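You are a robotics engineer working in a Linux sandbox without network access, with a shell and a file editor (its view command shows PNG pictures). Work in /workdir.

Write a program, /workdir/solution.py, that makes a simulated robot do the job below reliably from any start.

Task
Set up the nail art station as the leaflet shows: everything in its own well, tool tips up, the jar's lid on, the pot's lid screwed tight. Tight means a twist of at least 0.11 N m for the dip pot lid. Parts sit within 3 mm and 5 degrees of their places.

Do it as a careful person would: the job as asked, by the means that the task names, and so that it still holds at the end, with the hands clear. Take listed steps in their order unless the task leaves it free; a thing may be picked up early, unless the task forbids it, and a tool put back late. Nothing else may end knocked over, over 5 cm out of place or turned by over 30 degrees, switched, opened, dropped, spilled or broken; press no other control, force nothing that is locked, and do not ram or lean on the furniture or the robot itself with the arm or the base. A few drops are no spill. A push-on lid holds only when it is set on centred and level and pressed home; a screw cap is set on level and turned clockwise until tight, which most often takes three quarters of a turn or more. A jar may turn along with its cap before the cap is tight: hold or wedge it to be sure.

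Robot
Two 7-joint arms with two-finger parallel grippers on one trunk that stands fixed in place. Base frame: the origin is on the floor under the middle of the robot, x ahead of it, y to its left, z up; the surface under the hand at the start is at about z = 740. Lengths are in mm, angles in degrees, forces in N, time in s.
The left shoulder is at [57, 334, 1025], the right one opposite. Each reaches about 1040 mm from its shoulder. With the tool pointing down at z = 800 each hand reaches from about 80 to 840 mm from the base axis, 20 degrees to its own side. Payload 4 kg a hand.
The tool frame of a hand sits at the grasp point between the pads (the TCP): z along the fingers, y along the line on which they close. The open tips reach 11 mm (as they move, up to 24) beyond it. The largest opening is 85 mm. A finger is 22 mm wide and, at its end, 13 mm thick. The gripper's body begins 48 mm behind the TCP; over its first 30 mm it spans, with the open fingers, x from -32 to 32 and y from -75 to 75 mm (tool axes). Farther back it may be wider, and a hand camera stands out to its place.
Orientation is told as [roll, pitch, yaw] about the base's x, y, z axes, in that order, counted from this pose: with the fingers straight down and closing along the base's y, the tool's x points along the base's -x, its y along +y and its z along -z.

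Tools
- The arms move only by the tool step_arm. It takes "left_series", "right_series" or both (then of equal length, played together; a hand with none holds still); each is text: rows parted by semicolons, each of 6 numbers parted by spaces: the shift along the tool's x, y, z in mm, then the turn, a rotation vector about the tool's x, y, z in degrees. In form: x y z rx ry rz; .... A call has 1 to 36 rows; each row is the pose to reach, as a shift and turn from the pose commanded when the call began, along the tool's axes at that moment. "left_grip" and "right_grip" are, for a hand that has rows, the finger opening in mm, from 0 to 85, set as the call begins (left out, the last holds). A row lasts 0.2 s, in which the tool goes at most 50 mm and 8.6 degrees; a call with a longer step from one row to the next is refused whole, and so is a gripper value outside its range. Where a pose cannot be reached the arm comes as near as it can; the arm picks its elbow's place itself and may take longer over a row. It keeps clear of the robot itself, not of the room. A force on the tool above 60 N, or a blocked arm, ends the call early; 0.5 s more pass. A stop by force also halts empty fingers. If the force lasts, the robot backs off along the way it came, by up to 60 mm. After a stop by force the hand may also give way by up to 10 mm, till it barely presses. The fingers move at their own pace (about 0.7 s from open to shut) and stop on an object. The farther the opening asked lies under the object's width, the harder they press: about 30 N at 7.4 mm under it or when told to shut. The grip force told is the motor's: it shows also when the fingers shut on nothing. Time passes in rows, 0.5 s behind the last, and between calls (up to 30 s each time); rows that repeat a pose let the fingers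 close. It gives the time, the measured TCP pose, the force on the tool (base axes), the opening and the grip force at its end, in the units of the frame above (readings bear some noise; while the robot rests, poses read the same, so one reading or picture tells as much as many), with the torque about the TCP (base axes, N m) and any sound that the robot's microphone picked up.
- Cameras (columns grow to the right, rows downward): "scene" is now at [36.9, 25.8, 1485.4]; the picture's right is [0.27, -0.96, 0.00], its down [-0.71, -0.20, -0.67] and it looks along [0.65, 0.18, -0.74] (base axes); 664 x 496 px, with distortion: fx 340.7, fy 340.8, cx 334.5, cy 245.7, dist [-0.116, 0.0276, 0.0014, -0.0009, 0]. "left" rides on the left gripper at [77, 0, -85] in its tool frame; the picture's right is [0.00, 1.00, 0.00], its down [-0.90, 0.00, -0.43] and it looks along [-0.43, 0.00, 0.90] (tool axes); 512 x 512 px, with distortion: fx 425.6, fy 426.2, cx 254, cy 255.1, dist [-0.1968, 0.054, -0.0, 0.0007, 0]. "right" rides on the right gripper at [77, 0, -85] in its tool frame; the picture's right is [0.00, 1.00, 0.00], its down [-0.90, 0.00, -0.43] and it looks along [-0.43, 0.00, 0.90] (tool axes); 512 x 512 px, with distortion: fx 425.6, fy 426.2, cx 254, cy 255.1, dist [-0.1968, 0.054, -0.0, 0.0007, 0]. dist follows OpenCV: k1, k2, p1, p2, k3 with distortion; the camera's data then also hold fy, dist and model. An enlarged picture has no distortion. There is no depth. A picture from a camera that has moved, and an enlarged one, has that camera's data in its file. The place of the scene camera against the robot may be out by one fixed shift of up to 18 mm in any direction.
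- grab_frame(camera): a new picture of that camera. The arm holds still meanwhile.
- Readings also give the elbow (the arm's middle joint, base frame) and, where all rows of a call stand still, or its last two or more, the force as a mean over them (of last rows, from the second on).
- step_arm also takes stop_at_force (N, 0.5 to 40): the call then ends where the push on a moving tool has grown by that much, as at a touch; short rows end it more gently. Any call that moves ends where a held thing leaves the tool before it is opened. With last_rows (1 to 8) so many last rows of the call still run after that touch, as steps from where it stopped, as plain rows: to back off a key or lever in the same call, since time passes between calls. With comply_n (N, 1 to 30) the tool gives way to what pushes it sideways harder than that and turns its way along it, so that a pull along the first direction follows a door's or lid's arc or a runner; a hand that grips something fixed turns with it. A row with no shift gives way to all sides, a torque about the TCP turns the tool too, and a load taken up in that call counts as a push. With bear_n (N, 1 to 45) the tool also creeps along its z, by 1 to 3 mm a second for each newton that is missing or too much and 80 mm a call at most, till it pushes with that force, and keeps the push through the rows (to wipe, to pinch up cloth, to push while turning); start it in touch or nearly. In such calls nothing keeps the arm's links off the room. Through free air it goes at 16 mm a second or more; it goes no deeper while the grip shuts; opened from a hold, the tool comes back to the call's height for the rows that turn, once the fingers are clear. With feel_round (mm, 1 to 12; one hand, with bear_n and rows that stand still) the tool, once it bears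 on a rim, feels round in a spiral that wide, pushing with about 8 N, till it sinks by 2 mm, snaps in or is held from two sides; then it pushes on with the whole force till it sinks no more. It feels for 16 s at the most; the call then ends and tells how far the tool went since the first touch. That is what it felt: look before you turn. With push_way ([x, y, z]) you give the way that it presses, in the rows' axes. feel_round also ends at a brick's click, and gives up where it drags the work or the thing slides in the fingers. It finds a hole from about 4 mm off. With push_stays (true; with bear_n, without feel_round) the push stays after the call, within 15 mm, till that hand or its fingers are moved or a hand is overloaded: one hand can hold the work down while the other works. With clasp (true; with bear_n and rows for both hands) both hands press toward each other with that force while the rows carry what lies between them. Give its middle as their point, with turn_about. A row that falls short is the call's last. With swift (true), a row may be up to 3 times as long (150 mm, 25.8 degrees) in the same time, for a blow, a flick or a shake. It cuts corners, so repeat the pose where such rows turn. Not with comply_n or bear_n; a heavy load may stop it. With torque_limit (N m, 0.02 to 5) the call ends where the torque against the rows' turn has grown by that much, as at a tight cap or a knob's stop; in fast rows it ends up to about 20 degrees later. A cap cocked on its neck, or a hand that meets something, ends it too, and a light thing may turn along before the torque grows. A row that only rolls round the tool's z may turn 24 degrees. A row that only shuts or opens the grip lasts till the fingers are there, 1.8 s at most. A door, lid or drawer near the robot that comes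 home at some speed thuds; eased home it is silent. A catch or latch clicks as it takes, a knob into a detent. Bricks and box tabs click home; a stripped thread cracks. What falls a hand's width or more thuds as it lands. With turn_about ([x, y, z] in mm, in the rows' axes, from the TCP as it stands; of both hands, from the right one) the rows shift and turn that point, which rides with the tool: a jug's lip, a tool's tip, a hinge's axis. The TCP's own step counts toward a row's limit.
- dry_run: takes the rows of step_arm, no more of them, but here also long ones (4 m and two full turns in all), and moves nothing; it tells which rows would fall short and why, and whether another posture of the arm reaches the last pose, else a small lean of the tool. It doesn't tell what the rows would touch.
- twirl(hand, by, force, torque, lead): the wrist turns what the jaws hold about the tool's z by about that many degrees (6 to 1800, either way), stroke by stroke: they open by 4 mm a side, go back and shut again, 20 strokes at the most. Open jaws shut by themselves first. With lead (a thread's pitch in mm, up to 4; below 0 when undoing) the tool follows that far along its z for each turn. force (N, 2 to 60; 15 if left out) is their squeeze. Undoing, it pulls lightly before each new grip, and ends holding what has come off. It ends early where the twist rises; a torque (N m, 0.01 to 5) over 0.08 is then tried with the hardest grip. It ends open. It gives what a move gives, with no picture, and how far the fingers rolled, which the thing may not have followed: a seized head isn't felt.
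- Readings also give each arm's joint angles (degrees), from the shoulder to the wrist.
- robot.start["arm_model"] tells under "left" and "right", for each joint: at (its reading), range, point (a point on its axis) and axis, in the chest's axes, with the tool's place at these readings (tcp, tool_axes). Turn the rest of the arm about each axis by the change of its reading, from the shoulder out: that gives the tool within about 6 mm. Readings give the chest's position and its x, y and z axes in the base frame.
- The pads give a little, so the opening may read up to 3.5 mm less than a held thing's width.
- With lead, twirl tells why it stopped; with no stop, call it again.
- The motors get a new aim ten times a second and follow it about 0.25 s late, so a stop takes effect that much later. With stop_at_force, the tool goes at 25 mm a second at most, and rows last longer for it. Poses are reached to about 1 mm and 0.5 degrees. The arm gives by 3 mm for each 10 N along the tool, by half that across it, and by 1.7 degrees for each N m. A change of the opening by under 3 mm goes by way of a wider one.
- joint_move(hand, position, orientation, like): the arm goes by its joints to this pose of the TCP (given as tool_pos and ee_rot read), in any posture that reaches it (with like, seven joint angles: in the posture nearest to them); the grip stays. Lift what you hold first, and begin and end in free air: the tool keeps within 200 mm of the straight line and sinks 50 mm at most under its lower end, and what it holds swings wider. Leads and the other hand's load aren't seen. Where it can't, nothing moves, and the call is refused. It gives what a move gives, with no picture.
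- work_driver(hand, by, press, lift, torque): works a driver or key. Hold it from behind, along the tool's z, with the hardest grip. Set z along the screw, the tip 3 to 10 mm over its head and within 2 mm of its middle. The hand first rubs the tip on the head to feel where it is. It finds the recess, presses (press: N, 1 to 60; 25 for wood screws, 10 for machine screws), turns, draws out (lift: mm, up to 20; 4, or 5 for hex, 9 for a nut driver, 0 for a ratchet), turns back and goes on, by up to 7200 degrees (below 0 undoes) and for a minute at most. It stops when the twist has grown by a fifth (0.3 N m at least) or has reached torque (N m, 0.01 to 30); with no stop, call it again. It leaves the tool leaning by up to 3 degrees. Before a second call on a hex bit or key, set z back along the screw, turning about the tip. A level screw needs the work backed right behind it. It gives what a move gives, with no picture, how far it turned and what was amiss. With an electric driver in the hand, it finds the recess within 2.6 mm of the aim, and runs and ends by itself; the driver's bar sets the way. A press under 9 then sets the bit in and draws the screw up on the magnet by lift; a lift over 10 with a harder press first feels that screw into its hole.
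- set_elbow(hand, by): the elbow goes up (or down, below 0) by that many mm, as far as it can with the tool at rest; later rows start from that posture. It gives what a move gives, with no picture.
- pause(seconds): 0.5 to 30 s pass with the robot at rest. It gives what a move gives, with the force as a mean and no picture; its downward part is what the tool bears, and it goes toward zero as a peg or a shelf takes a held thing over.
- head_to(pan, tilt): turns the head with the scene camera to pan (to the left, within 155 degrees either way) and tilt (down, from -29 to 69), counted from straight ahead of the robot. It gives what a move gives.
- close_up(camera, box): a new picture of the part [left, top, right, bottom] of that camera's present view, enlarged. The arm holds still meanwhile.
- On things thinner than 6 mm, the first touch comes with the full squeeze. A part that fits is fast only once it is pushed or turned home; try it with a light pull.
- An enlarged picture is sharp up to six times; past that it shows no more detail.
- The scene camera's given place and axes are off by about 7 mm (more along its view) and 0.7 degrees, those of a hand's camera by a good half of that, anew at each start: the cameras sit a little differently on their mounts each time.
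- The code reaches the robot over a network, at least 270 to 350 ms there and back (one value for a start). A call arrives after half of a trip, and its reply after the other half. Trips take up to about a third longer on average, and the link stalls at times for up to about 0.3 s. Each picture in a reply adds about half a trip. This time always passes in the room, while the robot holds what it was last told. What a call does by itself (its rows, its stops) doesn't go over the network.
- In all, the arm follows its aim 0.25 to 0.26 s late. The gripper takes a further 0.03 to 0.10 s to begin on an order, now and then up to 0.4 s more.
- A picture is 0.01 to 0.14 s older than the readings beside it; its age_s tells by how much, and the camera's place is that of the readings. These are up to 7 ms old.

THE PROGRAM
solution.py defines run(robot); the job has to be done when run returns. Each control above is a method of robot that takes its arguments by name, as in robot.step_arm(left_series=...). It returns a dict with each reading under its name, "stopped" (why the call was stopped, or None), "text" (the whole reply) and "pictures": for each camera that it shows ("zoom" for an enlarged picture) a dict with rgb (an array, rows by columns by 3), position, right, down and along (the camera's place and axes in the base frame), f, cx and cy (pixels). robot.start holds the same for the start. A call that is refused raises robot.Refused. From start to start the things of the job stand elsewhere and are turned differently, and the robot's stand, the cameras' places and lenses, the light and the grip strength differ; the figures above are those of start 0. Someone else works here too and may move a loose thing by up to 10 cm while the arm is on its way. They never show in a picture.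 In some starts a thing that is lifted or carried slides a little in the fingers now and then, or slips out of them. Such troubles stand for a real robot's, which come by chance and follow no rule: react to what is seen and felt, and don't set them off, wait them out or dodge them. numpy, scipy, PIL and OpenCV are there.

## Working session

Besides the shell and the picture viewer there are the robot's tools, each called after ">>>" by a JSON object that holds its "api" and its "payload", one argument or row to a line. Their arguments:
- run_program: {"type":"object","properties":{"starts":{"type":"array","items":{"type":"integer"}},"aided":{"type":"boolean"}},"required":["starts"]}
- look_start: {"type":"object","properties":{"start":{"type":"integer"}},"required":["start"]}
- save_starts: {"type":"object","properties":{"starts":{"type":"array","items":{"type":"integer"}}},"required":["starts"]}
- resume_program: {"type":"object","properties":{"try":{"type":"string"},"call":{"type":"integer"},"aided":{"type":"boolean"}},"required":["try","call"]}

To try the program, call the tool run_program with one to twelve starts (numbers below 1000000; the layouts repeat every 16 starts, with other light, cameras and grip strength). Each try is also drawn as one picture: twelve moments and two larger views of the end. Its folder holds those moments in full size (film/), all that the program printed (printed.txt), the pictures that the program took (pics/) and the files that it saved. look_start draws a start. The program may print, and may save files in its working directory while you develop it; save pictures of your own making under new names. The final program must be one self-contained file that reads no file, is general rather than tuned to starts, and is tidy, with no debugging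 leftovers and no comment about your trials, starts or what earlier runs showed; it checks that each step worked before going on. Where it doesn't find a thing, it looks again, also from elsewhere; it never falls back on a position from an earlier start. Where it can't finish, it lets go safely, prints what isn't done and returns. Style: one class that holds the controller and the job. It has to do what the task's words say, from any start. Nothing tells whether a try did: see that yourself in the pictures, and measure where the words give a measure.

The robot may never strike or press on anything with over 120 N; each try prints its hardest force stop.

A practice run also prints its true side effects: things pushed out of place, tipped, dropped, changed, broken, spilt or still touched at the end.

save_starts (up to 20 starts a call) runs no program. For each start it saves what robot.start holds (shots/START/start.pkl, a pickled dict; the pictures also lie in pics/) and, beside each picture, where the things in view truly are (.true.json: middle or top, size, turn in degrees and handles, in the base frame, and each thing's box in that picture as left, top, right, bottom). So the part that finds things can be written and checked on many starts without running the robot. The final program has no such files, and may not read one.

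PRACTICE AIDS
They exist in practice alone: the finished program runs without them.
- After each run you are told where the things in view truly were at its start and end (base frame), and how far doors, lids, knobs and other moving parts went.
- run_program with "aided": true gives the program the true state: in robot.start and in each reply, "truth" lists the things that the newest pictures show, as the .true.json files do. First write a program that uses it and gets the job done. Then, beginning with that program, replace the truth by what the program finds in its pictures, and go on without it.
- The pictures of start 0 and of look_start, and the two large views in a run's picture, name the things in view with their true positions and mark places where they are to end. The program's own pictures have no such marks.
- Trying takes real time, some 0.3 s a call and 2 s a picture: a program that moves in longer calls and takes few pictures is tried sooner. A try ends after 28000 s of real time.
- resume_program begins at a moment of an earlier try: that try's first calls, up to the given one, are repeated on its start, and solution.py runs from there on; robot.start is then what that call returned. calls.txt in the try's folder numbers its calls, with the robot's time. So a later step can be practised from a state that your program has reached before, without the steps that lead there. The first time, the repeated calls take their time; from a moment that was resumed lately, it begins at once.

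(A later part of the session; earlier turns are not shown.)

View /tmp/a.png

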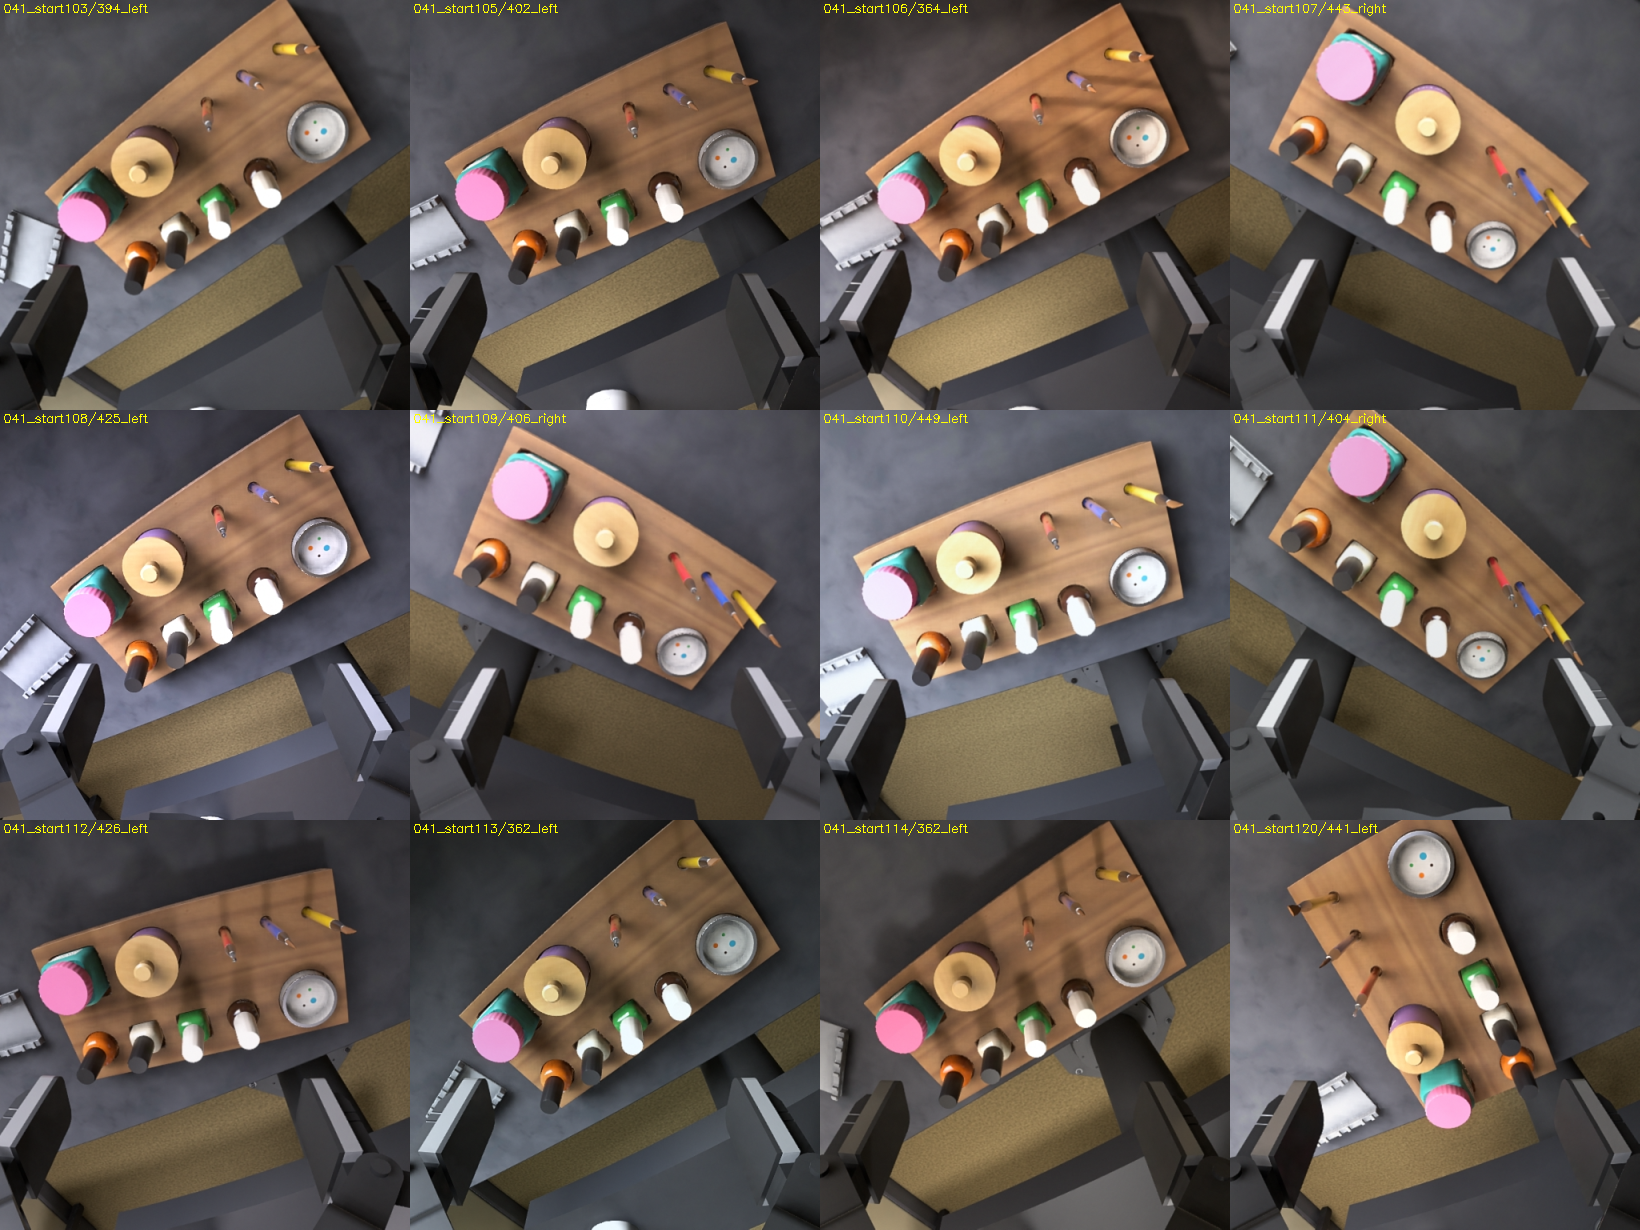

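>>> {"api": "run_program", "payload": {
  "starts": [115,116,117,118,119,121,122,123,124,125,126,136]
}}

```text
start 115: the program ran to its end; ended at 1639 s after 482 calls; force stops 0; side effects: none; picture: runs/042_start115/film.png
truly, at the start (base frame, mm): desk organiser middle [394.0, -4.0, 757.0], turned -95.0 degrees; amber polish bottle middle [377.0, -233.0, 778.0], turned -26.0 degrees; ivory polish bottle middle [632.0, -244.0, 778.0], turned 57.0 degrees; jade polish bottle middle [304.0, -255.0, 778.0], turned -116.0 degrees; cocoa polish bottle middle [453.0, -204.0, 778.0], turned -144.0 degrees; mixing saucer middle [528.0, -270.0, 749.0], turned 107.0 degrees; dip pot middle [547.0, 22.0, 772.0], turned 134.0 degrees; wipes jar middle [592.0, 351.0, 769.0], turned -135.0 degrees; wipes jar lid middle [575.0, 196.0, 755.0], turned -127.0 degrees; marbling tool middle [405.0, 296.0, 758.0], turned -58.0 degrees; striping brush middle [429.0, 264.0, 758.0], turned -58.0 degrees; flat brush middle [382.0, 329.0, 758.0], turned -58.0 degrees; dip pot lid middle [707.0, -293.0, 747.0], turned 179.0 degrees; station leaflet middle [766.0, 70.0, 873.0], turned -92.0 degrees; brush rest middle [394.0, 289.0, 749.0], turned -58.0 degrees; pleated filter middle [448.0, -515.0, 750.0], turned -94.0 degrees
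truly, at the end (base frame, mm): desk organiser middle [394.0, -4.0, 757.0], turned -95.0 degrees; amber polish bottle middle [363.0, 116.0, 794.0], turned -1.0 degrees; ivory polish bottle middle [359.0, 64.0, 794.0], turned 174.0 degrees; jade polish bottle middle [354.0, 11.0, 794.0], turned 175.0 degrees; cocoa polish bottle middle [350.0, -41.0, 794.0], turned -134.0 degrees; mixing saucer middle [345.0, -108.0, 776.0], turned -95.0 degrees; dip pot middle [444.0, 102.0, 784.0], turned 85.0 degrees; wipes jar middle [438.0, 25.0, 783.0], turned -171.0 degrees; wipes jar lid middle [438.0, 25.0, 820.0], turned -133.0 degrees; marbling tool middle [436.0, -48.0, 813.0], turned -125.0 degrees; striping brush middle [432.0, -87.0, 816.0], turned -125.0 degrees; flat brush middle [429.0, -128.0, 811.0], turned -96.0 degrees; dip pot lid middle [444.0, 102.0, 814.0], turned 84.0 degrees; pleated filter middle [448.0, -515.0, 750.0], turned -94.0 degrees; teal mailer right back ear middle [471.0, 524.0, 741.0], turned to 0.0 degrees (shut 90.0, open 0.0); pleated filter middle [448.0, -630.0, 750.0], turned -85.0 degrees
truly, parts that move: teal mailer right back ear turns from 90 (shut) to 0 (open) degrees: 0 at the start, 0 to 0 on the way, 0 at the end; teal mailer back wall turns from 90 (shut) to 0 (open) degrees: -0 at the start, -0 to -0 on the way, -0 at the end; teal mailer right outer wall turns from 90 (shut) to 0 (open) degrees: -0 at the start, -0 to -0 on the way, -0 at the end; teal mailer right lid wing turns from 90 (shut) to 0 (open) degrees: 0 at the start, 0 to 0 on the way, 0 at the end; teal mailer right inner wall turns from 90 (shut) to 0 (open) degrees: -0 at the start, -0 to -0 on the way, -0 at the end; teal mailer right wall top turns from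 90 (shut) to 0 (open) degrees: -0 at the start, -0 to -0 on the way, -0 at the end
Could not put away (pot) - it was moved
Could not put away (flat brush) - it is not where it was
Could not put away (flat brush) - it was not found
Could not put away (flat brush) - it was not found
Could not put away (flat brush) - it was not found
The station is set up.

start 116: the program ran to its end; ended at 867 s after 349 calls; force stops 0; side effects: none; picture: runs/042_start116/film.png
truly, at the start (base frame, mm): desk organiser middle [443.0, 171.0, 757.0], turned -91.0 degrees; amber polish bottle middle [534.0, -34.0, 778.0], turned -23.0 degrees; ivory polish bottle middle [591.0, 233.0, 778.0], turned -29.0 degrees; jade polish bottle middle [490.0, -189.0, 778.0], turned 67.0 degrees; cocoa polish bottle middle [361.0, -179.0, 778.0], turned 176.0 degrees; mixing saucer middle [574.0, -146.0, 749.0], turned 36.0 degrees; dip pot middle [547.0, 513.0, 772.0], turned 9.0 degrees; wipes jar middle [697.0, 423.0, 769.0], turned 165.0 degrees; wipes jar lid middle [591.0, 45.0, 755.0], turned 27.0 degrees; marbling tool middle [505.0, 407.0, 758.0], turned -73.0 degrees; striping brush middle [520.0, 369.0, 758.0], turned -73.0 degrees; flat brush middle [492.0, 445.0, 758.0], turned -73.0 degrees; dip pot lid middle [611.0, 166.0, 747.0], turned 162.0 degrees; brush rest middle [494.0, 403.0, 749.0], turned -73.0 degrees; teal mailer right inner wall middle [443.0, 605.0, 741.0], turned to -0.0 degrees (shut 90.0, open 0.0); teal mailer right wall top middle [443.0, 635.0, 741.0], turned to -0.0 degrees (shut 90.0, open 0.0)
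truly, at the end (base frame, mm): desk organiser middle [443.0, 171.0, 757.0], turned -91.0 degrees; amber polish bottle middle [403.0, 290.0, 794.0], turned -19.0 degrees; ivory polish bottle middle [403.0, 236.0, 794.0], turned -92.0 degrees; jade polish bottle middle [400.0, 184.0, 794.0], turned 177.0 degrees; cocoa polish bottle middle [400.0, 131.0, 794.0], turned -170.0 degrees; mixing saucer middle [400.0, 64.0, 776.0], turned -92.0 degrees; dip pot middle [485.0, 280.0, 784.0], turned -90.0 degrees; wipes jar middle [483.0, 202.0, 783.0], turned 152.0 degrees; wipes jar lid middle [483.0, 202.0, 820.0], turned 58.0 degrees; marbling tool middle [487.0, 130.0, 813.0], turned -90.0 degrees; striping brush middle [486.0, 90.0, 816.0], turned -106.0 degrees; flat brush middle [484.0, 50.0, 811.0], turned -91.0 degrees; dip pot lid middle [485.0, 280.0, 814.0], turned 25.0 degrees; dust collector case middle [433.0, -670.0, 780.0], turned -90.0 degrees; teal mailer right inner wall middle [443.0, 605.0, 741.0], turned to -0.0 degrees (shut 90.0, open 0.0); teal mailer right wall top middle [443.0, 635.0, 741.0], turned to -0.0 degrees (shut 90.0, open 0.0)
truly, parts that move: teal mailer right inner wall turns from 90 (shut) to 0 (open) degrees: -0 at the start, -0 to -0 on the way, -0 at the end; teal mailer right wall top turns from 90 (shut) to 0 (open) degrees: -0 at the start, -0 to -0 on the way, -0 at the end; teal mailer right outer wall turns from 90 (shut) to 0 (open) degrees: -0 at the start, -0 to -0 on the way, -0 at the end; teal mailer right lid wing turns from 90 (shut) to 0 (open) degrees: 0 at the start, 0 to 0 on the way, 0 at the end; teal mailer right back ear turns from 90 (shut) to 0 (open) degrees: 0 at the start, 0 to 0 on the way, 0 at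 the end
Could not put away (saucer) - it was moved
The station is set up.

start 117: the program ran to its end; ended at 946 s after 411 calls; force stops 0; side effects: none; picture: runs/042_start117/film.png
truly, at the start (base frame, mm): desk organiser middle [382.0, -7.0, 757.0], turned -82.0 degrees; amber polish bottle middle [372.0, -246.0, 778.0], turned 5.0 degrees; ivory polish bottle middle [459.0, -223.0, 778.0], turned -91.0 degrees; jade polish bottle middle [383.0, -309.0, 778.0], turned 145.0 degrees; cocoa polish bottle middle [551.0, -95.0, 778.0], turned 157.0 degrees; mixing saucer middle [535.0, -171.0, 749.0], turned 105.0 degrees; dip pot middle [355.0, 418.0, 772.0], turned -51.0 degrees; wipes jar middle [525.0, 417.0, 769.0], turned 57.0 degrees; wipes jar lid middle [716.0, 223.0, 755.0], turned 53.0 degrees; marbling tool middle [452.0, 284.0, 758.0], turned -121.0 degrees; striping brush middle [434.0, 249.0, 758.0], turned -121.0 degrees; flat brush middle [471.0, 320.0, 758.0], turned -121.0 degrees; dip pot lid middle [555.0, 39.0, 747.0], turned -154.0 degrees; brush rest middle [442.0, 291.0, 749.0], turned -121.0 degrees; teal mailer right inner wall middle [393.0, 505.0, 741.0], turned to -0.0 degrees (shut 90.0, open 0.0); station leaflet middle [753.0, -86.0, 873.0], turned -81.0 degrees
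truly, at the end (base frame, mm): desk organiser middle [382.0, -7.0, 757.0], turned -82.0 degrees; amber polish bottle middle [323.0, 103.0, 794.0], turned 44.0 degrees; ivory polish bottle middle [331.0, 51.0, 794.0], turned 8.0 degrees; jade polish bottle middle [339.0, 0.0, 794.0], turned -172.0 degrees; cocoa polish bottle middle [345.0, -52.0, 794.0], turned 150.0 degrees; mixing saucer middle [357.0, -118.0, 776.0], turned -82.0 degrees; dip pot middle [406.0, 108.0, 784.0], turned -81.0 degrees; wipes jar middle [418.0, 30.0, 783.0], turned 20.0 degrees; wipes jar lid middle [417.0, 30.0, 820.0], turned 46.0 degrees; marbling tool middle [432.0, -40.0, 813.0], turned -112.0 degrees; striping brush middle [437.0, -79.0, 816.0], turned -97.0 degrees; flat brush middle [443.0, -119.0, 811.0], turned -81.0 degrees; dip pot lid middle [406.0, 108.0, 814.0], turned -40.0 degrees; teal mailer right back ear middle [471.0, 574.0, 741.0], turned to 0.0 degrees (shut 90.0, open 0.0); pleated filter middle [448.0, -580.0, 750.0], turned -85.0 degrees; teal mailer right outer wall middle [393.0, 565.0, 741.0], turned to -0.0 degrees (shut 90.0, open 0.0)
truly, parts that move: teal mailer right inner wall turns from 90 (shut) to 0 (open) degrees: -0 at the start, -0 to -0 on the way, -0 at the end; teal mailer right back ear turns from 90 (shut) to 0 (open) degrees: 0 at the start, 0 to 0 on the way, 0 at the end; teal mailer right outer wall turns from 90 (shut) to 0 (open) degrees: -0 at the start, -0 to -0 on the way, -0 at the end; teal mailer right wall top turns from 90 (shut) to 0 (open) degrees: -0 at the start, -0 to -0 on the way, -0 at the end; teal mailer right lid wing turns from 90 (shut) to 0 (open) degrees: 0 at the start, 0 to 0 on the way, 0 at the end;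 teal mailer right front ear turns from 90 (shut) to 0 (open) degrees: -0 at the start, -0 to -0 on the way, -0 at the end
Could not put away (pot) - it was moved
Could not put away (pot lid) - the fingers met something on their way
The station is set up.

start 118: the program ran to its end; ended at 929 s after 396 calls; force stops 0; side effects: none; picture: runs/042_start118/film.png
truly, at the start (base frame, mm): desk organiser middle [498.0, 90.0, 757.0], turned -90.0 degrees; amber polish bottle middle [373.0, 14.0, 778.0], turned 39.0 degrees; ivory polish bottle middle [668.0, -253.0, 778.0], turned -107.0 degrees; jade polish bottle middle [659.0, -21.0, 778.0], turned -57.0 degrees; cocoa polish bottle middle [714.0, 40.0, 778.0], turned -97.0 degrees; mixing saucer middle [678.0, -145.0, 749.0], turned -104.0 degrees; dip pot middle [709.0, 231.0, 772.0], turned -23.0 degrees; wipes jar middle [676.0, 404.0, 769.0], turned 134.0 degrees; wipes jar lid middle [672.0, 119.0, 755.0], turned 22.0 degrees; marbling tool middle [503.0, 392.0, 758.0], turned -99.0 degrees; striping brush middle [500.0, 352.0, 758.0], turned -99.0 degrees; flat brush middle [508.0, 431.0, 758.0], turned -99.0 degrees; dip pot lid middle [509.0, -211.0, 747.0], turned 158.0 degrees; brush rest middle [492.0, 394.0, 749.0], turned -99.0 degrees; pleated filter middle [548.0, -415.0, 750.0], turned -94.0 degrees; wrist rest middle [433.0, -470.0, 757.0], turned -92.0 degrees
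truly, at the end (base frame, mm): desk organiser middle [498.0, 90.0, 757.0], turned -90.0 degrees; amber polish bottle middle [457.0, 208.0, 794.0], turned 40.0 degrees; ivory polish bottle middle [457.0, 155.0, 794.0], turned 1.0 degrees; jade polish bottle middle [457.0, 103.0, 794.0], turned 2.0 degrees; cocoa polish bottle middle [456.0, 50.0, 794.0], turned -83.0 degrees; mixing saucer middle [459.0, -17.0, 776.0], turned -90.0 degrees; dip pot middle [538.0, 200.0, 784.0], turned -90.0 degrees; wipes jar middle [539.0, 121.0, 783.0], turned 102.0 degrees; wipes jar lid middle [538.0, 121.0, 820.0], turned 21.0 degrees; marbling tool middle [543.0, 50.0, 813.0], turned -90.0 degrees; striping brush middle [543.0, 10.0, 816.0], turned -120.0 degrees; flat brush middle [543.0, -30.0, 811.0], turned -89.0 degrees; dip pot lid middle [538.0, 200.0, 814.0], turned 23.0 degrees; wrist rest middle [433.0, -470.0, 757.0], turned -92.0 degrees; teal mailer right inner wall middle [493.0, 554.0, 741.0], turned to -0.0 degrees (shut 90.0, open 0.0); teal mailer right wall top middle [493.0, 585.0, 741.0], turned to -0.0 degrees (shut 90.0, open 0.0)
truly, parts that move: teal mailer right inner wall turns from 90 (shut) to 0 (open) degrees: -0 at the start, -0 to -0 on the way, -0 at the end; teal mailer right wall top turns from 90 (shut) to 0 (open) degrees: -0 at the start, -0 to -0 on the way, -0 at the end; teal mailer right outer wall turns from 90 (shut) to 0 (open) degrees: -0 at the start, -0 to -0 on the way, -0 at the end; teal mailer right lid wing turns from 90 (shut) to 0 (open) degrees: 0 at the start, 0 to 0 on the way, 0 at the end
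Could not put away (pot) - it was moved
The station is set up.

start 119: the program ran to its end; ended at 820 s after 355 calls; force stops 0; side effects: none; picture: runs/042_start119/film.png
truly, at the start (base frame, mm): desk organiser middle [439.0, 12.0, 757.0], turned -92.0 degrees; amber polish bottle middle [450.0, -282.0, 778.0], turned 170.0 degrees; ivory polish bottle middle [453.0, -194.0, 778.0], turned 138.0 degrees; jade polish bottle middle [335.0, -182.0, 778.0], turned 85.0 degrees; cocoa polish bottle middle [650.0, -160.0, 778.0], turned 26.0 degrees; mixing saucer middle [597.0, -16.0, 749.0], turned -110.0 degrees; dip pot middle [628.0, 311.0, 772.0], turned 13.0 degrees; wipes jar middle [585.0, 439.0, 769.0], turned 137.0 degrees; wipes jar lid middle [330.0, 241.0, 755.0], turned -110.0 degrees; marbling tool middle [494.0, 270.0, 758.0], turned -64.0 degrees; striping brush middle [514.0, 236.0, 758.0], turned -64.0 degrees; flat brush middle [475.0, 306.0, 758.0], turned -64.0 degrees; dip pot lid middle [350.0, -256.0, 747.0], turned -97.0 degrees; brush rest middle [483.0, 265.0, 749.0], turned -64.0 degrees; teal mailer right inner wall middle [443.0, 505.0, 741.0], turned to -0.0 degrees (shut 90.0, open 0.0); pleated filter middle [498.0, -465.0, 750.0], turned -94.0 degrees
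truly, at the end (base frame, mm): desk organiser middle [439.0, 12.0, 757.0], turned -92.0 degrees; amber polish bottle middle [402.0, 132.0, 794.0], turned -164.0 degrees; ivory polish bottle middle [400.0, 78.0, 794.0], turned 177.0 degrees; jade polish bottle middle [398.0, 26.0, 794.0], turned 178.0 degrees; cocoa polish bottle middle [396.0, -26.0, 794.0], turned 38.0 degrees; mixing saucer middle [395.0, -95.0, 776.0], turned -92.0 degrees; dip pot middle [483.0, 120.0, 784.0], turned -93.0 degrees; wipes jar middle [481.0, 42.0, 783.0], turned 104.0 degrees; wipes jar lid middle [480.0, 42.0, 820.0], turned -115.0 degrees; marbling tool middle [482.0, -30.0, 813.0], turned -93.0 degrees; striping brush middle [481.0, -70.0, 816.0], turned -108.0 degrees; flat brush middle [479.0, -110.0, 811.0], turned -92.0 degrees; dip pot lid middle [483.0, 120.0, 814.0], turned 96.0 degrees; wrist rest middle [383.0, -520.0, 757.0], turned -92.0 degrees; pleated filter middle [498.0, -580.0, 750.0], turned -85.0 degrees; teal mailer right outer wall middle [443.0, 566.0, 741.0], turned to -0.0 degrees (shut 90.0, open 0.0)
truly, parts that move: teal mailer right inner wall turns from 90 (shut) to 0 (open) degrees: -0 at the start, -0 to -0 on the way, -0 at the end; teal mailer right outer wall turns from 90 (shut) to 0 (open) degrees: -0 at the start, -0 to -0 on the way, -0 at the end; teal mailer right wall top turns from 90 (shut) to 0 (open) degrees: -0 at the start, -0 to -0 on the way, -0 at the end; teal mailer right lid wing turns from 90 (shut) to 0 (open) degrees: 0 at the start, 0 to 0 on the way, 0 at the end; teal mailer right back ear turns from 90 (shut) to 0 (open) degrees: 0 at the start, 0 to 0 on the way, 0 at the end
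Could not put away (pot) - it was moved
The station is set up.

start 121: the program ran to its end; ended at 767 s after 330 calls; force stops 0; side effects: none; picture: runs/042_start121/film.png
truly, at the start (base frame, mm): desk organiser middle [427.0, 93.0, 757.0], turned -98.0 degrees; amber polish bottle middle [498.0, -157.0, 778.0], turned -90.0 degrees; ivory polish bottle middle [551.0, -111.0, 778.0], turned 106.0 degrees; jade polish bottle middle [469.0, -256.0, 778.0], turned 32.0 degrees; cocoa polish bottle middle [347.0, -115.0, 778.0], turned -94.0 degrees; mixing saucer middle [698.0, -156.0, 749.0], turned -52.0 degrees; dip pot middle [677.0, 276.0, 772.0], turned 91.0 degrees; wipes jar middle [570.0, 481.0, 769.0], turned 113.0 degrees; wipes jar lid middle [589.0, 194.0, 755.0], turned -52.0 degrees; marbling tool middle [489.0, 345.0, 758.0], turned -100.0 degrees; striping brush middle [485.0, 305.0, 758.0], turned -100.0 degrees; flat brush middle [494.0, 385.0, 758.0], turned -100.0 degrees; dip pot lid middle [582.0, 17.0, 747.0], turned -133.0 degrees; brush rest middle [477.0, 347.0, 749.0], turned -100.0 degrees; teal mailer right inner wall middle [443.0, 555.0, 741.0], turned to -0.0 degrees (shut 90.0, open 0.0); pleated filter middle [498.0, -415.0, 750.0], turned -94.0 degrees
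truly, at the end (base frame, mm): desk organiser middle [427.0, 93.0, 757.0], turned -98.0 degrees; amber polish bottle middle [401.0, 217.0, 794.0], turned -83.0 degrees; ivory polish bottle middle [395.0, 163.0, 794.0], turned 172.0 degrees; jade polish bottle middle [387.0, 111.0, 794.0], turned 82.0 degrees; cocoa polish bottle middle [380.0, 60.0, 794.0], turned -55.0 degrees; mixing saucer middle [373.0, -8.0, 776.0], turned -97.0 degrees; dip pot middle [481.0, 197.0, 784.0], turned 80.0 degrees; wipes jar middle [472.0, 120.0, 783.0], turned 91.0 degrees; wipes jar lid middle [472.0, 119.0, 820.0], turned -44.0 degrees; marbling tool middle [466.0, 48.0, 813.0], turned -97.0 degrees; striping brush middle [461.0, 8.0, 816.0], turned -111.0 degrees; flat brush middle [456.0, -31.0, 811.0], turned -97.0 degrees; dip pot lid middle [481.0, 197.0, 814.0], turned 67.0 degrees; pleated filter middle [498.0, -530.0, 750.0], turned -85.0 degrees; teal mailer right inner wall middle [443.0, 555.0, 741.0], turned to -0.0 degrees (shut 90.0, open 0.0); teal mailer right wall top middle [443.0, 585.0, 741.0], turned to -0.0 degrees (shut 90.0, open 0.0)
truly, parts that move: teal mailer right inner wall turns from 90 (shut) to 0 (open) degrees: -0 at the start, -0 to -0 on the way, -0 at the end; teal mailer right wall top turns from 90 (shut) to 0 (open) degrees: -0 at the start, -0 to -0 on the way, -0 at the end; teal mailer right outer wall turns from 90 (shut) to 0 (open) degrees: -0 at the start, -0 to -0 on the way, -0 at the end; teal mailer right back ear turns from 90 (shut) to 0 (open) degrees: 0 at the start, 0 to 0 on the way, 0 at the end; teal mailer right lid wing turns from 90 (shut) to 0 (open) degrees: 0 at the start, 0 to 0 on the way, 0 at the end
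The station is set up.

start 122: the program ran to its end; ended at 1018 s after 402 calls; force stops 0; side effects: none; picture: runs/042_start122/film.png
truly, at the start (base frame, mm): desk organiser middle [501.0, 65.0, 757.0], turned -89.0 degrees; amber polish bottle middle [732.0, -230.0, 778.0], turned 64.0 degrees; ivory polish bottle middle [413.0, -289.0, 778.0], turned 72.0 degrees; jade polish bottle middle [363.0, 57.0, 778.0], turned -122.0 degrees; cocoa polish bottle middle [658.0, -25.0, 778.0], turned -76.0 degrees; mixing saucer middle [443.0, -180.0, 749.0], turned -85.0 degrees; dip pot middle [679.0, -106.0, 772.0], turned 99.0 degrees; wipes jar middle [669.0, 431.0, 769.0], turned -115.0 degrees; wipes jar lid middle [543.0, -188.0, 755.0], turned -164.0 degrees; marbling tool middle [537.0, 301.0, 758.0], turned -95.0 degrees; striping brush middle [536.0, 261.0, 758.0], turned -95.0 degrees; flat brush middle [539.0, 341.0, 758.0], turned -95.0 degrees; dip pot lid middle [531.0, -278.0, 747.0], turned 173.0 degrees; brush rest middle [525.0, 302.0, 749.0], turned -95.0 degrees; pleated filter middle [548.0, -465.0, 750.0], turned -94.0 degrees; teal mailer right inner wall middle [493.0, 504.0, 741.0], turned to -0.0 degrees (shut 90.0, open 0.0)
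truly, at the end (base frame, mm): desk organiser middle [501.0, 65.0, 757.0], turned -89.0 degrees; amber polish bottle middle [457.0, 181.0, 794.0], turned 96.0 degrees; ivory polish bottle middle [457.0, 129.0, 794.0], turned -179.0 degrees; jade polish bottle middle [460.0, 77.0, 794.0], turned -89.0 degrees; cocoa polish bottle middle [460.0, 25.0, 794.0], turned -44.0 degrees; mixing saucer middle [464.0, -44.0, 776.0], turned -89.0 degrees; dip pot middle [538.0, 175.0, 784.0], turned 91.0 degrees; wipes jar middle [541.0, 98.0, 783.0], turned -145.0 degrees; wipes jar lid middle [540.0, 98.0, 820.0], turned -148.0 degrees; marbling tool middle [547.0, 26.0, 813.0], turned -88.0 degrees; striping brush middle [548.0, -14.0, 816.0], turned -104.0 degrees; flat brush middle [549.0, -54.0, 811.0], turned -88.0 degrees; dip pot lid middle [538.0, 175.0, 814.0], turned -5.0 degrees; wrist rest middle [433.0, -520.0, 757.0], turned -92.0 degrees; teal mailer right outer wall middle [493.0, 565.0, 741.0], turned to -0.0 degrees (shut 90.0, open 0.0); teal mailer right wall top middle [493.0, 535.0, 741.0], turned to -0.0 degrees (shut 90.0, open 0.0)
truly, parts that move: teal mailer right inner wall turns from 90 (shut) to 0 (open) degrees: -0 at the start, -0 to -0 on the way, -0 at the end; teal mailer right outer wall turns from 90 (shut) to 0 (open) degrees: -0 at the start, -0 to -0 on the way, -0 at the end; teal mailer right wall top turns from 90 (shut) to 0 (open) degrees: -0 at the start, -0 to -0 on the way, -0 at the end; teal mailer right front ear turns from 90 (shut) to 0 (open) degrees: -0 at the start, -0 to -0 on the way, -0 at the end; teal mailer right lid wing turns from 90 (shut) to 0 (open) degrees: 0 at the start, 0 to 0 on the way, 0 at the end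; teal mailer right back ear turns from 90 (shut) to 0 (open) degrees: 0 at the start, 0 to 0 on the way, 0 at the end
Could not put away (jar lid) - it has swung in the fingers
Could not put away (jade) - it slipped out of the fingers
The station is set up.

start 123: the program ran to its end; ended at 900 s after 375 calls; force stops 0; side effects: none; picture: runs/042_start123/film.png
truly, at the start (base frame, mm): desk organiser middle [488.0, -45.0, 757.0], turned -91.0 degrees; amber polish bottle middle [369.0, -193.0, 778.0], turned -173.0 degrees; ivory polish bottle middle [533.0, -431.0, 778.0], turned 168.0 degrees; jade polish bottle middle [421.0, -370.0, 778.0], turned 178.0 degrees; cocoa polish bottle middle [364.0, 15.0, 778.0], turned -90.0 degrees; mixing saucer middle [552.0, -309.0, 749.0], turned -48.0 degrees; dip pot middle [662.0, 151.0, 772.0], turned 51.0 degrees; wipes jar middle [616.0, 235.0, 769.0], turned 159.0 degrees; wipes jar lid middle [632.0, -204.0, 755.0], turned 127.0 degrees; marbling tool middle [473.0, 252.0, 758.0], turned -110.0 degrees; striping brush middle [462.0, 213.0, 758.0], turned -110.0 degrees; flat brush middle [485.0, 290.0, 758.0], turned -110.0 degrees; dip pot lid middle [464.0, -277.0, 747.0], turned 1.0 degrees; brush rest middle [462.0, 256.0, 749.0], turned -110.0 degrees; teal mailer right inner wall middle [493.0, 404.0, 741.0], turned to -0.0 degrees (shut 90.0, open 0.0); teal mailer right wall top middle [493.0, 435.0, 741.0], turned to -0.0 degrees (shut 90.0, open 0.0)
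truly, at the end (base frame, mm): desk organiser middle [488.0, -45.0, 757.0], turned -91.0 degrees; amber polish bottle middle [448.0, 73.0, 794.0], turned -144.0 degrees; ivory polish bottle middle [446.0, 20.0, 794.0], turned -91.0 degrees; jade polish bottle middle [447.0, -31.0, 794.0], turned -91.0 degrees; cocoa polish bottle middle [445.0, -83.0, 794.0], turned -91.0 degrees; mixing saucer middle [446.0, -153.0, 776.0], turned -91.0 degrees; dip pot middle [531.0, 64.0, 784.0], turned -92.0 degrees; wipes jar middle [528.0, -14.0, 783.0], turned 128.0 degrees; wipes jar lid middle [527.0, -14.0, 820.0], turned 156.0 degrees; marbling tool middle [532.0, -87.0, 813.0], turned -121.0 degrees; striping brush middle [531.0, -126.0, 816.0], turned -106.0 degrees; flat brush middle [530.0, -166.0, 811.0], turned -91.0 degrees; dip pot lid middle [531.0, 64.0, 814.0], turned 164.0 degrees; wrist rest middle [433.0, -620.0, 757.0], turned -92.0 degrees; teal mailer middle [493.0, 580.0, 741.0], turned -90.0 degrees; teal mailer front wall middle [414.0, 580.0, 741.0], turned to 0.0 degrees (shut 90.0, open 0.0)
truly, parts that move: teal mailer right inner wall turns from 90 (shut) to 0 (open) degrees: -0 at the start, -0 to -0 on the way, -0 at the end; teal mailer right wall top turns from 90 (shut) to 0 (open) degrees: -0 at the start, -0 to -0 on the way, -0 at the end; teal mailer front wall turns from 90 (shut) to 0 (open) degrees: 0 at the start, 0 to 0 on the way, 0 at the end; teal mailer right front ear turns from 90 (shut) to 0 (open) degrees: -0 at the start, -0 to -0 on the way, -0 at the end
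Could not put away (saucer) - it slipped out of the fingers
The station is set up.

start 124: the program ran to its end; ended at 942 s after 388 calls; force stops 0; side effects: none; picture: runs/042_start124/film.png
truly, at the start (base frame, mm): desk organiser middle [522.0, 96.0, 757.0], turned -84.0 degrees; amber polish bottle middle [457.0, -156.0, 778.0], turned 74.0 degrees; ivory polish bottle middle [420.0, -243.0, 778.0], turned 159.0 degrees; jade polish bottle middle [620.0, -171.0, 778.0], turned 1.0 degrees; cocoa polish bottle middle [659.0, 42.0, 778.0], turned -119.0 degrees; mixing saucer middle [540.0, -133.0, 749.0], turned 96.0 degrees; dip pot middle [713.0, 210.0, 772.0], turned -145.0 degrees; wipes jar middle [709.0, 491.0, 769.0], turned -22.0 degrees; wipes jar lid middle [698.0, -111.0, 755.0], turned -134.0 degrees; marbling tool middle [528.0, 364.0, 758.0], turned -76.0 degrees; striping brush middle [541.0, 325.0, 758.0], turned -76.0 degrees; flat brush middle [517.0, 402.0, 758.0], turned -76.0 degrees; dip pot lid middle [825.0, -147.0, 747.0], turned 107.0 degrees; brush rest middle [517.0, 361.0, 749.0], turned -76.0 degrees; teal mailer right inner wall middle [493.0, 555.0, 741.0], turned to -0.0 degrees (shut 90.0, open 0.0); teal mailer right wall top middle [493.0, 585.0, 741.0], turned to -0.0 degrees (shut 90.0, open 0.0)
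truly, at the end (base frame, mm): desk organiser middle [522.0, 96.0, 757.0], turned -84.0 degrees; amber polish bottle middle [467.0, 208.0, 794.0], turned 50.0 degrees; ivory polish bottle middle [474.0, 155.0, 794.0], turned -173.0 degrees; jade polish bottle middle [479.0, 104.0, 794.0], turned 96.0 degrees; cocoa polish bottle middle [485.0, 52.0, 794.0], turned -143.0 degrees; mixing saucer middle [493.0, -15.0, 776.0], turned -84.0 degrees; dip pot middle [550.0, 210.0, 784.0], turned 96.0 degrees; wipes jar middle [559.0, 132.0, 783.0], turned -46.0 degrees; wipes jar lid middle [559.0, 133.0, 820.0], turned -113.0 degrees; marbling tool middle [571.0, 61.0, 813.0], turned -114.0 degrees; striping brush middle [575.0, 22.0, 816.0], turned -99.0 degrees; flat brush middle [580.0, -18.0, 811.0], turned -84.0 degrees; dip pot lid middle [550.0, 210.0, 814.0], turned -21.0 degrees; teal mailer right inner wall middle [493.0, 555.0, 741.0], turned to -0.0 degrees (shut 90.0, open 0.0); teal mailer right wall top middle [493.0, 585.0, 741.0], turned to -0.0 degrees (shut 90.0, open 0.0); wrist rest middle [433.0, -470.0, 757.0], turned -92.0 degrees
truly, parts that move: teal mailer right inner wall turns from 90 (shut) to 0 (open) degrees: -0 at the start, -0 to -0 on the way, -0 at the end; teal mailer right wall top turns from 90 (shut) to 0 (open) degrees: -0 at the start, -0 to -0 on the way, -0 at the end; teal mailer right outer wall turns from 90 (shut) to 0 (open) degrees: -0 at the start, -0 to -0 on the way, -0 at the end; teal mailer right lid wing turns from 90 (shut) to 0 (open) degrees: 0 at the start, 0 to 0 on the way, 0 at the end; teal mailer right back ear turns from 90 (shut) to 0 (open) degrees: 0 at the start, 0 to 0 on the way, 0 at the end
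The station is set up.

start 125: the program ran to its end; ended at 963 s after 387 calls; force stops 0; side effects: none; picture: runs/042_start125/film.png
truly, at the start (base frame, mm): desk organiser middle [536.0, -87.0, 757.0], turned -92.0 degrees; amber polish bottle middle [488.0, -282.0, 778.0], turned 4.0 degrees; ivory polish bottle middle [706.0, -403.0, 778.0], turned 74.0 degrees; jade polish bottle middle [636.0, -398.0, 778.0], turned -111.0 degrees; cocoa polish bottle middle [487.0, -350.0, 778.0], turned 59.0 degrees; mixing saucer middle [679.0, -206.0, 749.0], turned 118.0 degrees; dip pot middle [662.0, 290.0, 772.0], turned 85.0 degrees; wipes jar middle [714.0, 98.0, 769.0], turned 90.0 degrees; wipes jar lid middle [730.0, -14.0, 755.0], turned 54.0 degrees; marbling tool middle [588.0, 193.0, 758.0], turned -94.0 degrees; striping brush middle [589.0, 153.0, 758.0], turned -94.0 degrees; flat brush middle [590.0, 233.0, 758.0], turned -94.0 degrees; dip pot lid middle [704.0, -102.0, 747.0], turned 113.0 degrees; brush rest middle [576.0, 194.0, 749.0], turned -94.0 degrees; teal mailer right inner wall middle [543.0, 404.0, 741.0], turned to -0.0 degrees (shut 90.0, open 0.0); teal mailer right wall top middle [543.0, 435.0, 741.0], turned to -0.0 degrees (shut 90.0, open 0.0)
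truly, at the end (base frame, mm): desk organiser middle [536.0, -87.0, 757.0], turned -92.0 degrees; amber polish bottle middle [498.0, 31.0, 794.0], turned 76.0 degrees; ivory polish bottle middle [497.0, -21.0, 794.0], turned 178.0 degrees; jade polish bottle middle [495.0, -74.0, 794.0], turned -1.0 degrees; cocoa polish bottle middle [492.0, -125.0, 794.0], turned 72.0 degrees; mixing saucer middle [493.0, -193.0, 776.0], turned -92.0 degrees; dip pot middle [580.0, 21.0, 784.0], turned -92.0 degrees; wipes jar middle [577.0, -57.0, 783.0], turned 57.0 degrees; wipes jar lid middle [577.0, -57.0, 820.0], turned 81.0 degrees; marbling tool middle [580.0, -129.0, 813.0], turned -91.0 degrees; striping brush middle [578.0, -169.0, 816.0], turned -105.0 degrees; flat brush middle [577.0, -208.0, 811.0], turned -92.0 degrees; dip pot lid middle [580.0, 21.0, 814.0], turned -99.0 degrees; wrist rest middle [483.0, -620.0, 757.0], turned -92.0 degrees; teal mailer front wall middle [464.0, 580.0, 741.0], turned to 0.0 degrees (shut 90.0, open 0.0); teal mailer middle [543.0, 580.0, 741.0], turned -90.0 degrees
truly, parts that move: teal mailer right inner wall turns from 90 (shut) to 0 (open) degrees: -0 at the start, -0 to -0 on the way, -0 at the end; teal mailer right wall top turns from 90 (shut) to 0 (open) degrees: -0 at the start, -0 to -0 on the way, -0 at the end; teal mailer front wall turns from 90 (shut) to 0 (open) degrees: 0 at the start, 0 to 0 on the way, 0 at the end; teal mailer right front ear turns from 90 (shut) to 0 (open) degrees: -0 at the start, -0 to -0 on the way, -0 at the end
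Could not put away (amber) - it slipped out of the fingers
Could not put away (amber) - it slipped out of the fingers
The station is set up.

start 126: the program ran to its end; ended at 1008 s after 416 calls; force stops 0; side effects: none; picture: runs/042_start126/film.png
truly, at the start (base frame, mm): desk organiser middle [598.0, 140.0, 757.0], turned -90.0 degrees; amber polish bottle middle [465.0, 42.0, 778.0], turned 136.0 degrees; ivory polish bottle middle [592.0, -138.0, 778.0], turned 167.0 degrees; jade polish bottle middle [600.0, -72.0, 778.0], turned -99.0 degrees; cocoa polish bottle middle [717.0, 119.0, 778.0], turned -94.0 degrees; mixing saucer middle [670.0, -68.0, 749.0], turned 28.0 degrees; dip pot middle [780.0, 201.0, 772.0], turned 153.0 degrees; wipes jar middle [673.0, 522.0, 769.0], turned 157.0 degrees; wipes jar lid middle [783.0, 329.0, 755.0], turned 115.0 degrees; marbling tool middle [546.0, 414.0, 758.0], turned -88.0 degrees; striping brush middle [551.0, 374.0, 758.0], turned -88.0 degrees; flat brush middle [544.0, 454.0, 758.0], turned -88.0 degrees; dip pot lid middle [672.0, -179.0, 747.0], turned 120.0 degrees; brush rest middle [534.0, 414.0, 749.0], turned -88.0 degrees
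truly, at the end (base frame, mm): desk organiser middle [598.0, 140.0, 757.0], turned -90.0 degrees; amber polish bottle middle [557.0, 258.0, 794.0], turned 91.0 degrees; ivory polish bottle middle [556.0, 204.0, 794.0], turned -90.0 degrees; jade polish bottle middle [557.0, 152.0, 794.0], turned -180.0 degrees; cocoa polish bottle middle [555.0, 100.0, 794.0], turned -105.0 degrees; mixing saucer middle [558.0, 33.0, 776.0], turned -90.0 degrees; dip pot middle [639.0, 249.0, 784.0], turned 89.0 degrees; wipes jar middle [639.0, 171.0, 783.0], turned 142.0 degrees; wipes jar lid middle [640.0, 171.0, 820.0], turned 118.0 degrees; marbling tool middle [643.0, 100.0, 813.0], turned -60.0 degrees; striping brush middle [643.0, 60.0, 816.0], turned -76.0 degrees; flat brush middle [643.0, 20.0, 811.0], turned -90.0 degrees; dip pot lid middle [639.0, 249.0, 814.0], turned -11.0 degrees; dust collector case middle [583.0, -670.0, 780.0], turned -90.0 degrees; teal mailer right front ear middle [515.0, 674.0, 741.0], turned to -0.0 degrees (shut 90.0, open 0.0); wrist rest middle [533.0, -420.0, 757.0], turned -92.0 degrees
truly, parts that move: teal mailer right front ear turns from 90 (shut) to 0 (open) degrees: -0 at the start, -0 to -0 on the way, -0 at the end; teal mailer right inner wall turns from 90 (shut) to 0 (open) degrees: -0 at the start, -0 to -0 on the way, -0 at the end; teal mailer right wall top turns from 90 (shut) to 0 (open) degrees: -0 at the start, -0 to -0 on the way, -0 at the end; teal mailer right back ear turns from 90 (shut) to 0 (open) degrees: 0 at the start, 0 to 0 on the way, 0 at the end
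The station is set up.

start 136: the program ran to its end; ended at 895 s after 383 calls; force stops 0; side effects: none; picture: runs/042_start136/film.png
truly, at the start (base frame, mm): desk organiser middle [517.0, 100.0, 757.0], turned 0.0 degrees; amber polish bottle middle [383.0, -105.0, 778.0], turned 163.0 degrees; ivory polish bottle middle [567.0, -58.0, 778.0], turned 36.0 degrees; jade polish bottle middle [652.0, -161.0, 778.0], turned -123.0 degrees; cocoa polish bottle middle [505.0, -233.0, 778.0], turned 92.0 degrees; mixing saucer middle [486.0, -158.0, 749.0], turned 24.0 degrees; dip pot middle [682.0, 277.0, 772.0], turned 38.0 degrees; wipes jar middle [852.0, 305.0, 769.0], turned 9.0 degrees; wipes jar lid middle [582.0, 403.0, 755.0], turned 10.0 degrees; marbling tool middle [429.0, 305.0, 758.0], turned -85.0 degrees; striping brush middle [436.0, 266.0, 758.0], turned -85.0 degrees; flat brush middle [423.0, 345.0, 758.0], turned -85.0 degrees; dip pot lid middle [612.0, -258.0, 747.0], turned 119.0 degrees; brush rest middle [417.0, 304.0, 749.0], turned -85.0 degrees; teal mailer right inner wall middle [493.0, 504.0, 741.0], turned to -0.0 degrees (shut 90.0, open 0.0); teal mailer right wall top middle [493.0, 535.0, 741.0], turned to -0.0 degrees (shut 90.0, open 0.0)
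truly, at the end (base frame, mm): desk organiser middle [517.0, 100.0, 757.0], turned 0.0 degrees; amber polish bottle middle [399.0, 58.0, 794.0], turned 178.0 degrees; ivory polish bottle middle [453.0, 59.0, 794.0], turned -1.0 degrees; jade polish bottle middle [505.0, 58.0, 794.0], turned 178.0 degrees; cocoa polish bottle middle [556.0, 59.0, 794.0], turned 137.0 degrees; mixing saucer middle [624.0, 60.0, 776.0], turned 0.0 degrees; dip pot middle [406.0, 139.0, 784.0], turned 0.0 degrees; wipes jar middle [485.0, 140.0, 783.0], turned -64.0 degrees; wipes jar lid middle [486.0, 139.0, 820.0], turned -18.0 degrees; marbling tool middle [557.0, 144.0, 813.0], turned -15.0 degrees; striping brush middle [597.0, 145.0, 816.0], turned -15.0 degrees; flat brush middle [637.0, 146.0, 811.0], turned -1.0 degrees; dip pot lid middle [406.0, 139.0, 814.0], turned -17.0 degrees; wrist rest middle [433.0, -520.0, 757.0], turned -92.0 degrees; teal mailer right outer wall middle [493.0, 565.0, 741.0], turned to -0.0 degrees (shut 90.0, open 0.0); teal mailer right wall top middle [493.0, 535.0, 741.0], turned to -0.0 degrees (shut 90.0, open 0.0)
truly, parts that move: teal mailer right inner wall turns from 90 (shut) to 0 (open) degrees: -0 at the start, -0 to -0 on the way, -0 at the end; teal mailer right wall top turns from 90 (shut) to 0 (open) degrees: -0 at the start, -0 to -0 on the way, -0 at the end; teal mailer right outer wall turns from 90 (shut) to 0 (open) degrees: -0 at the start, -0 to -0 on the way, -0 at the end; teal mailer right front ear turns from 90 (shut) to 0 (open) degrees: -0 at the start, -0 to -0 on the way, -0 at the end; teal mailer right back ear turns from 90 (shut) to 0 (open) degrees: 0 at the start, 0 to 0 on the way, 0 at the end
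The station is set up.
```

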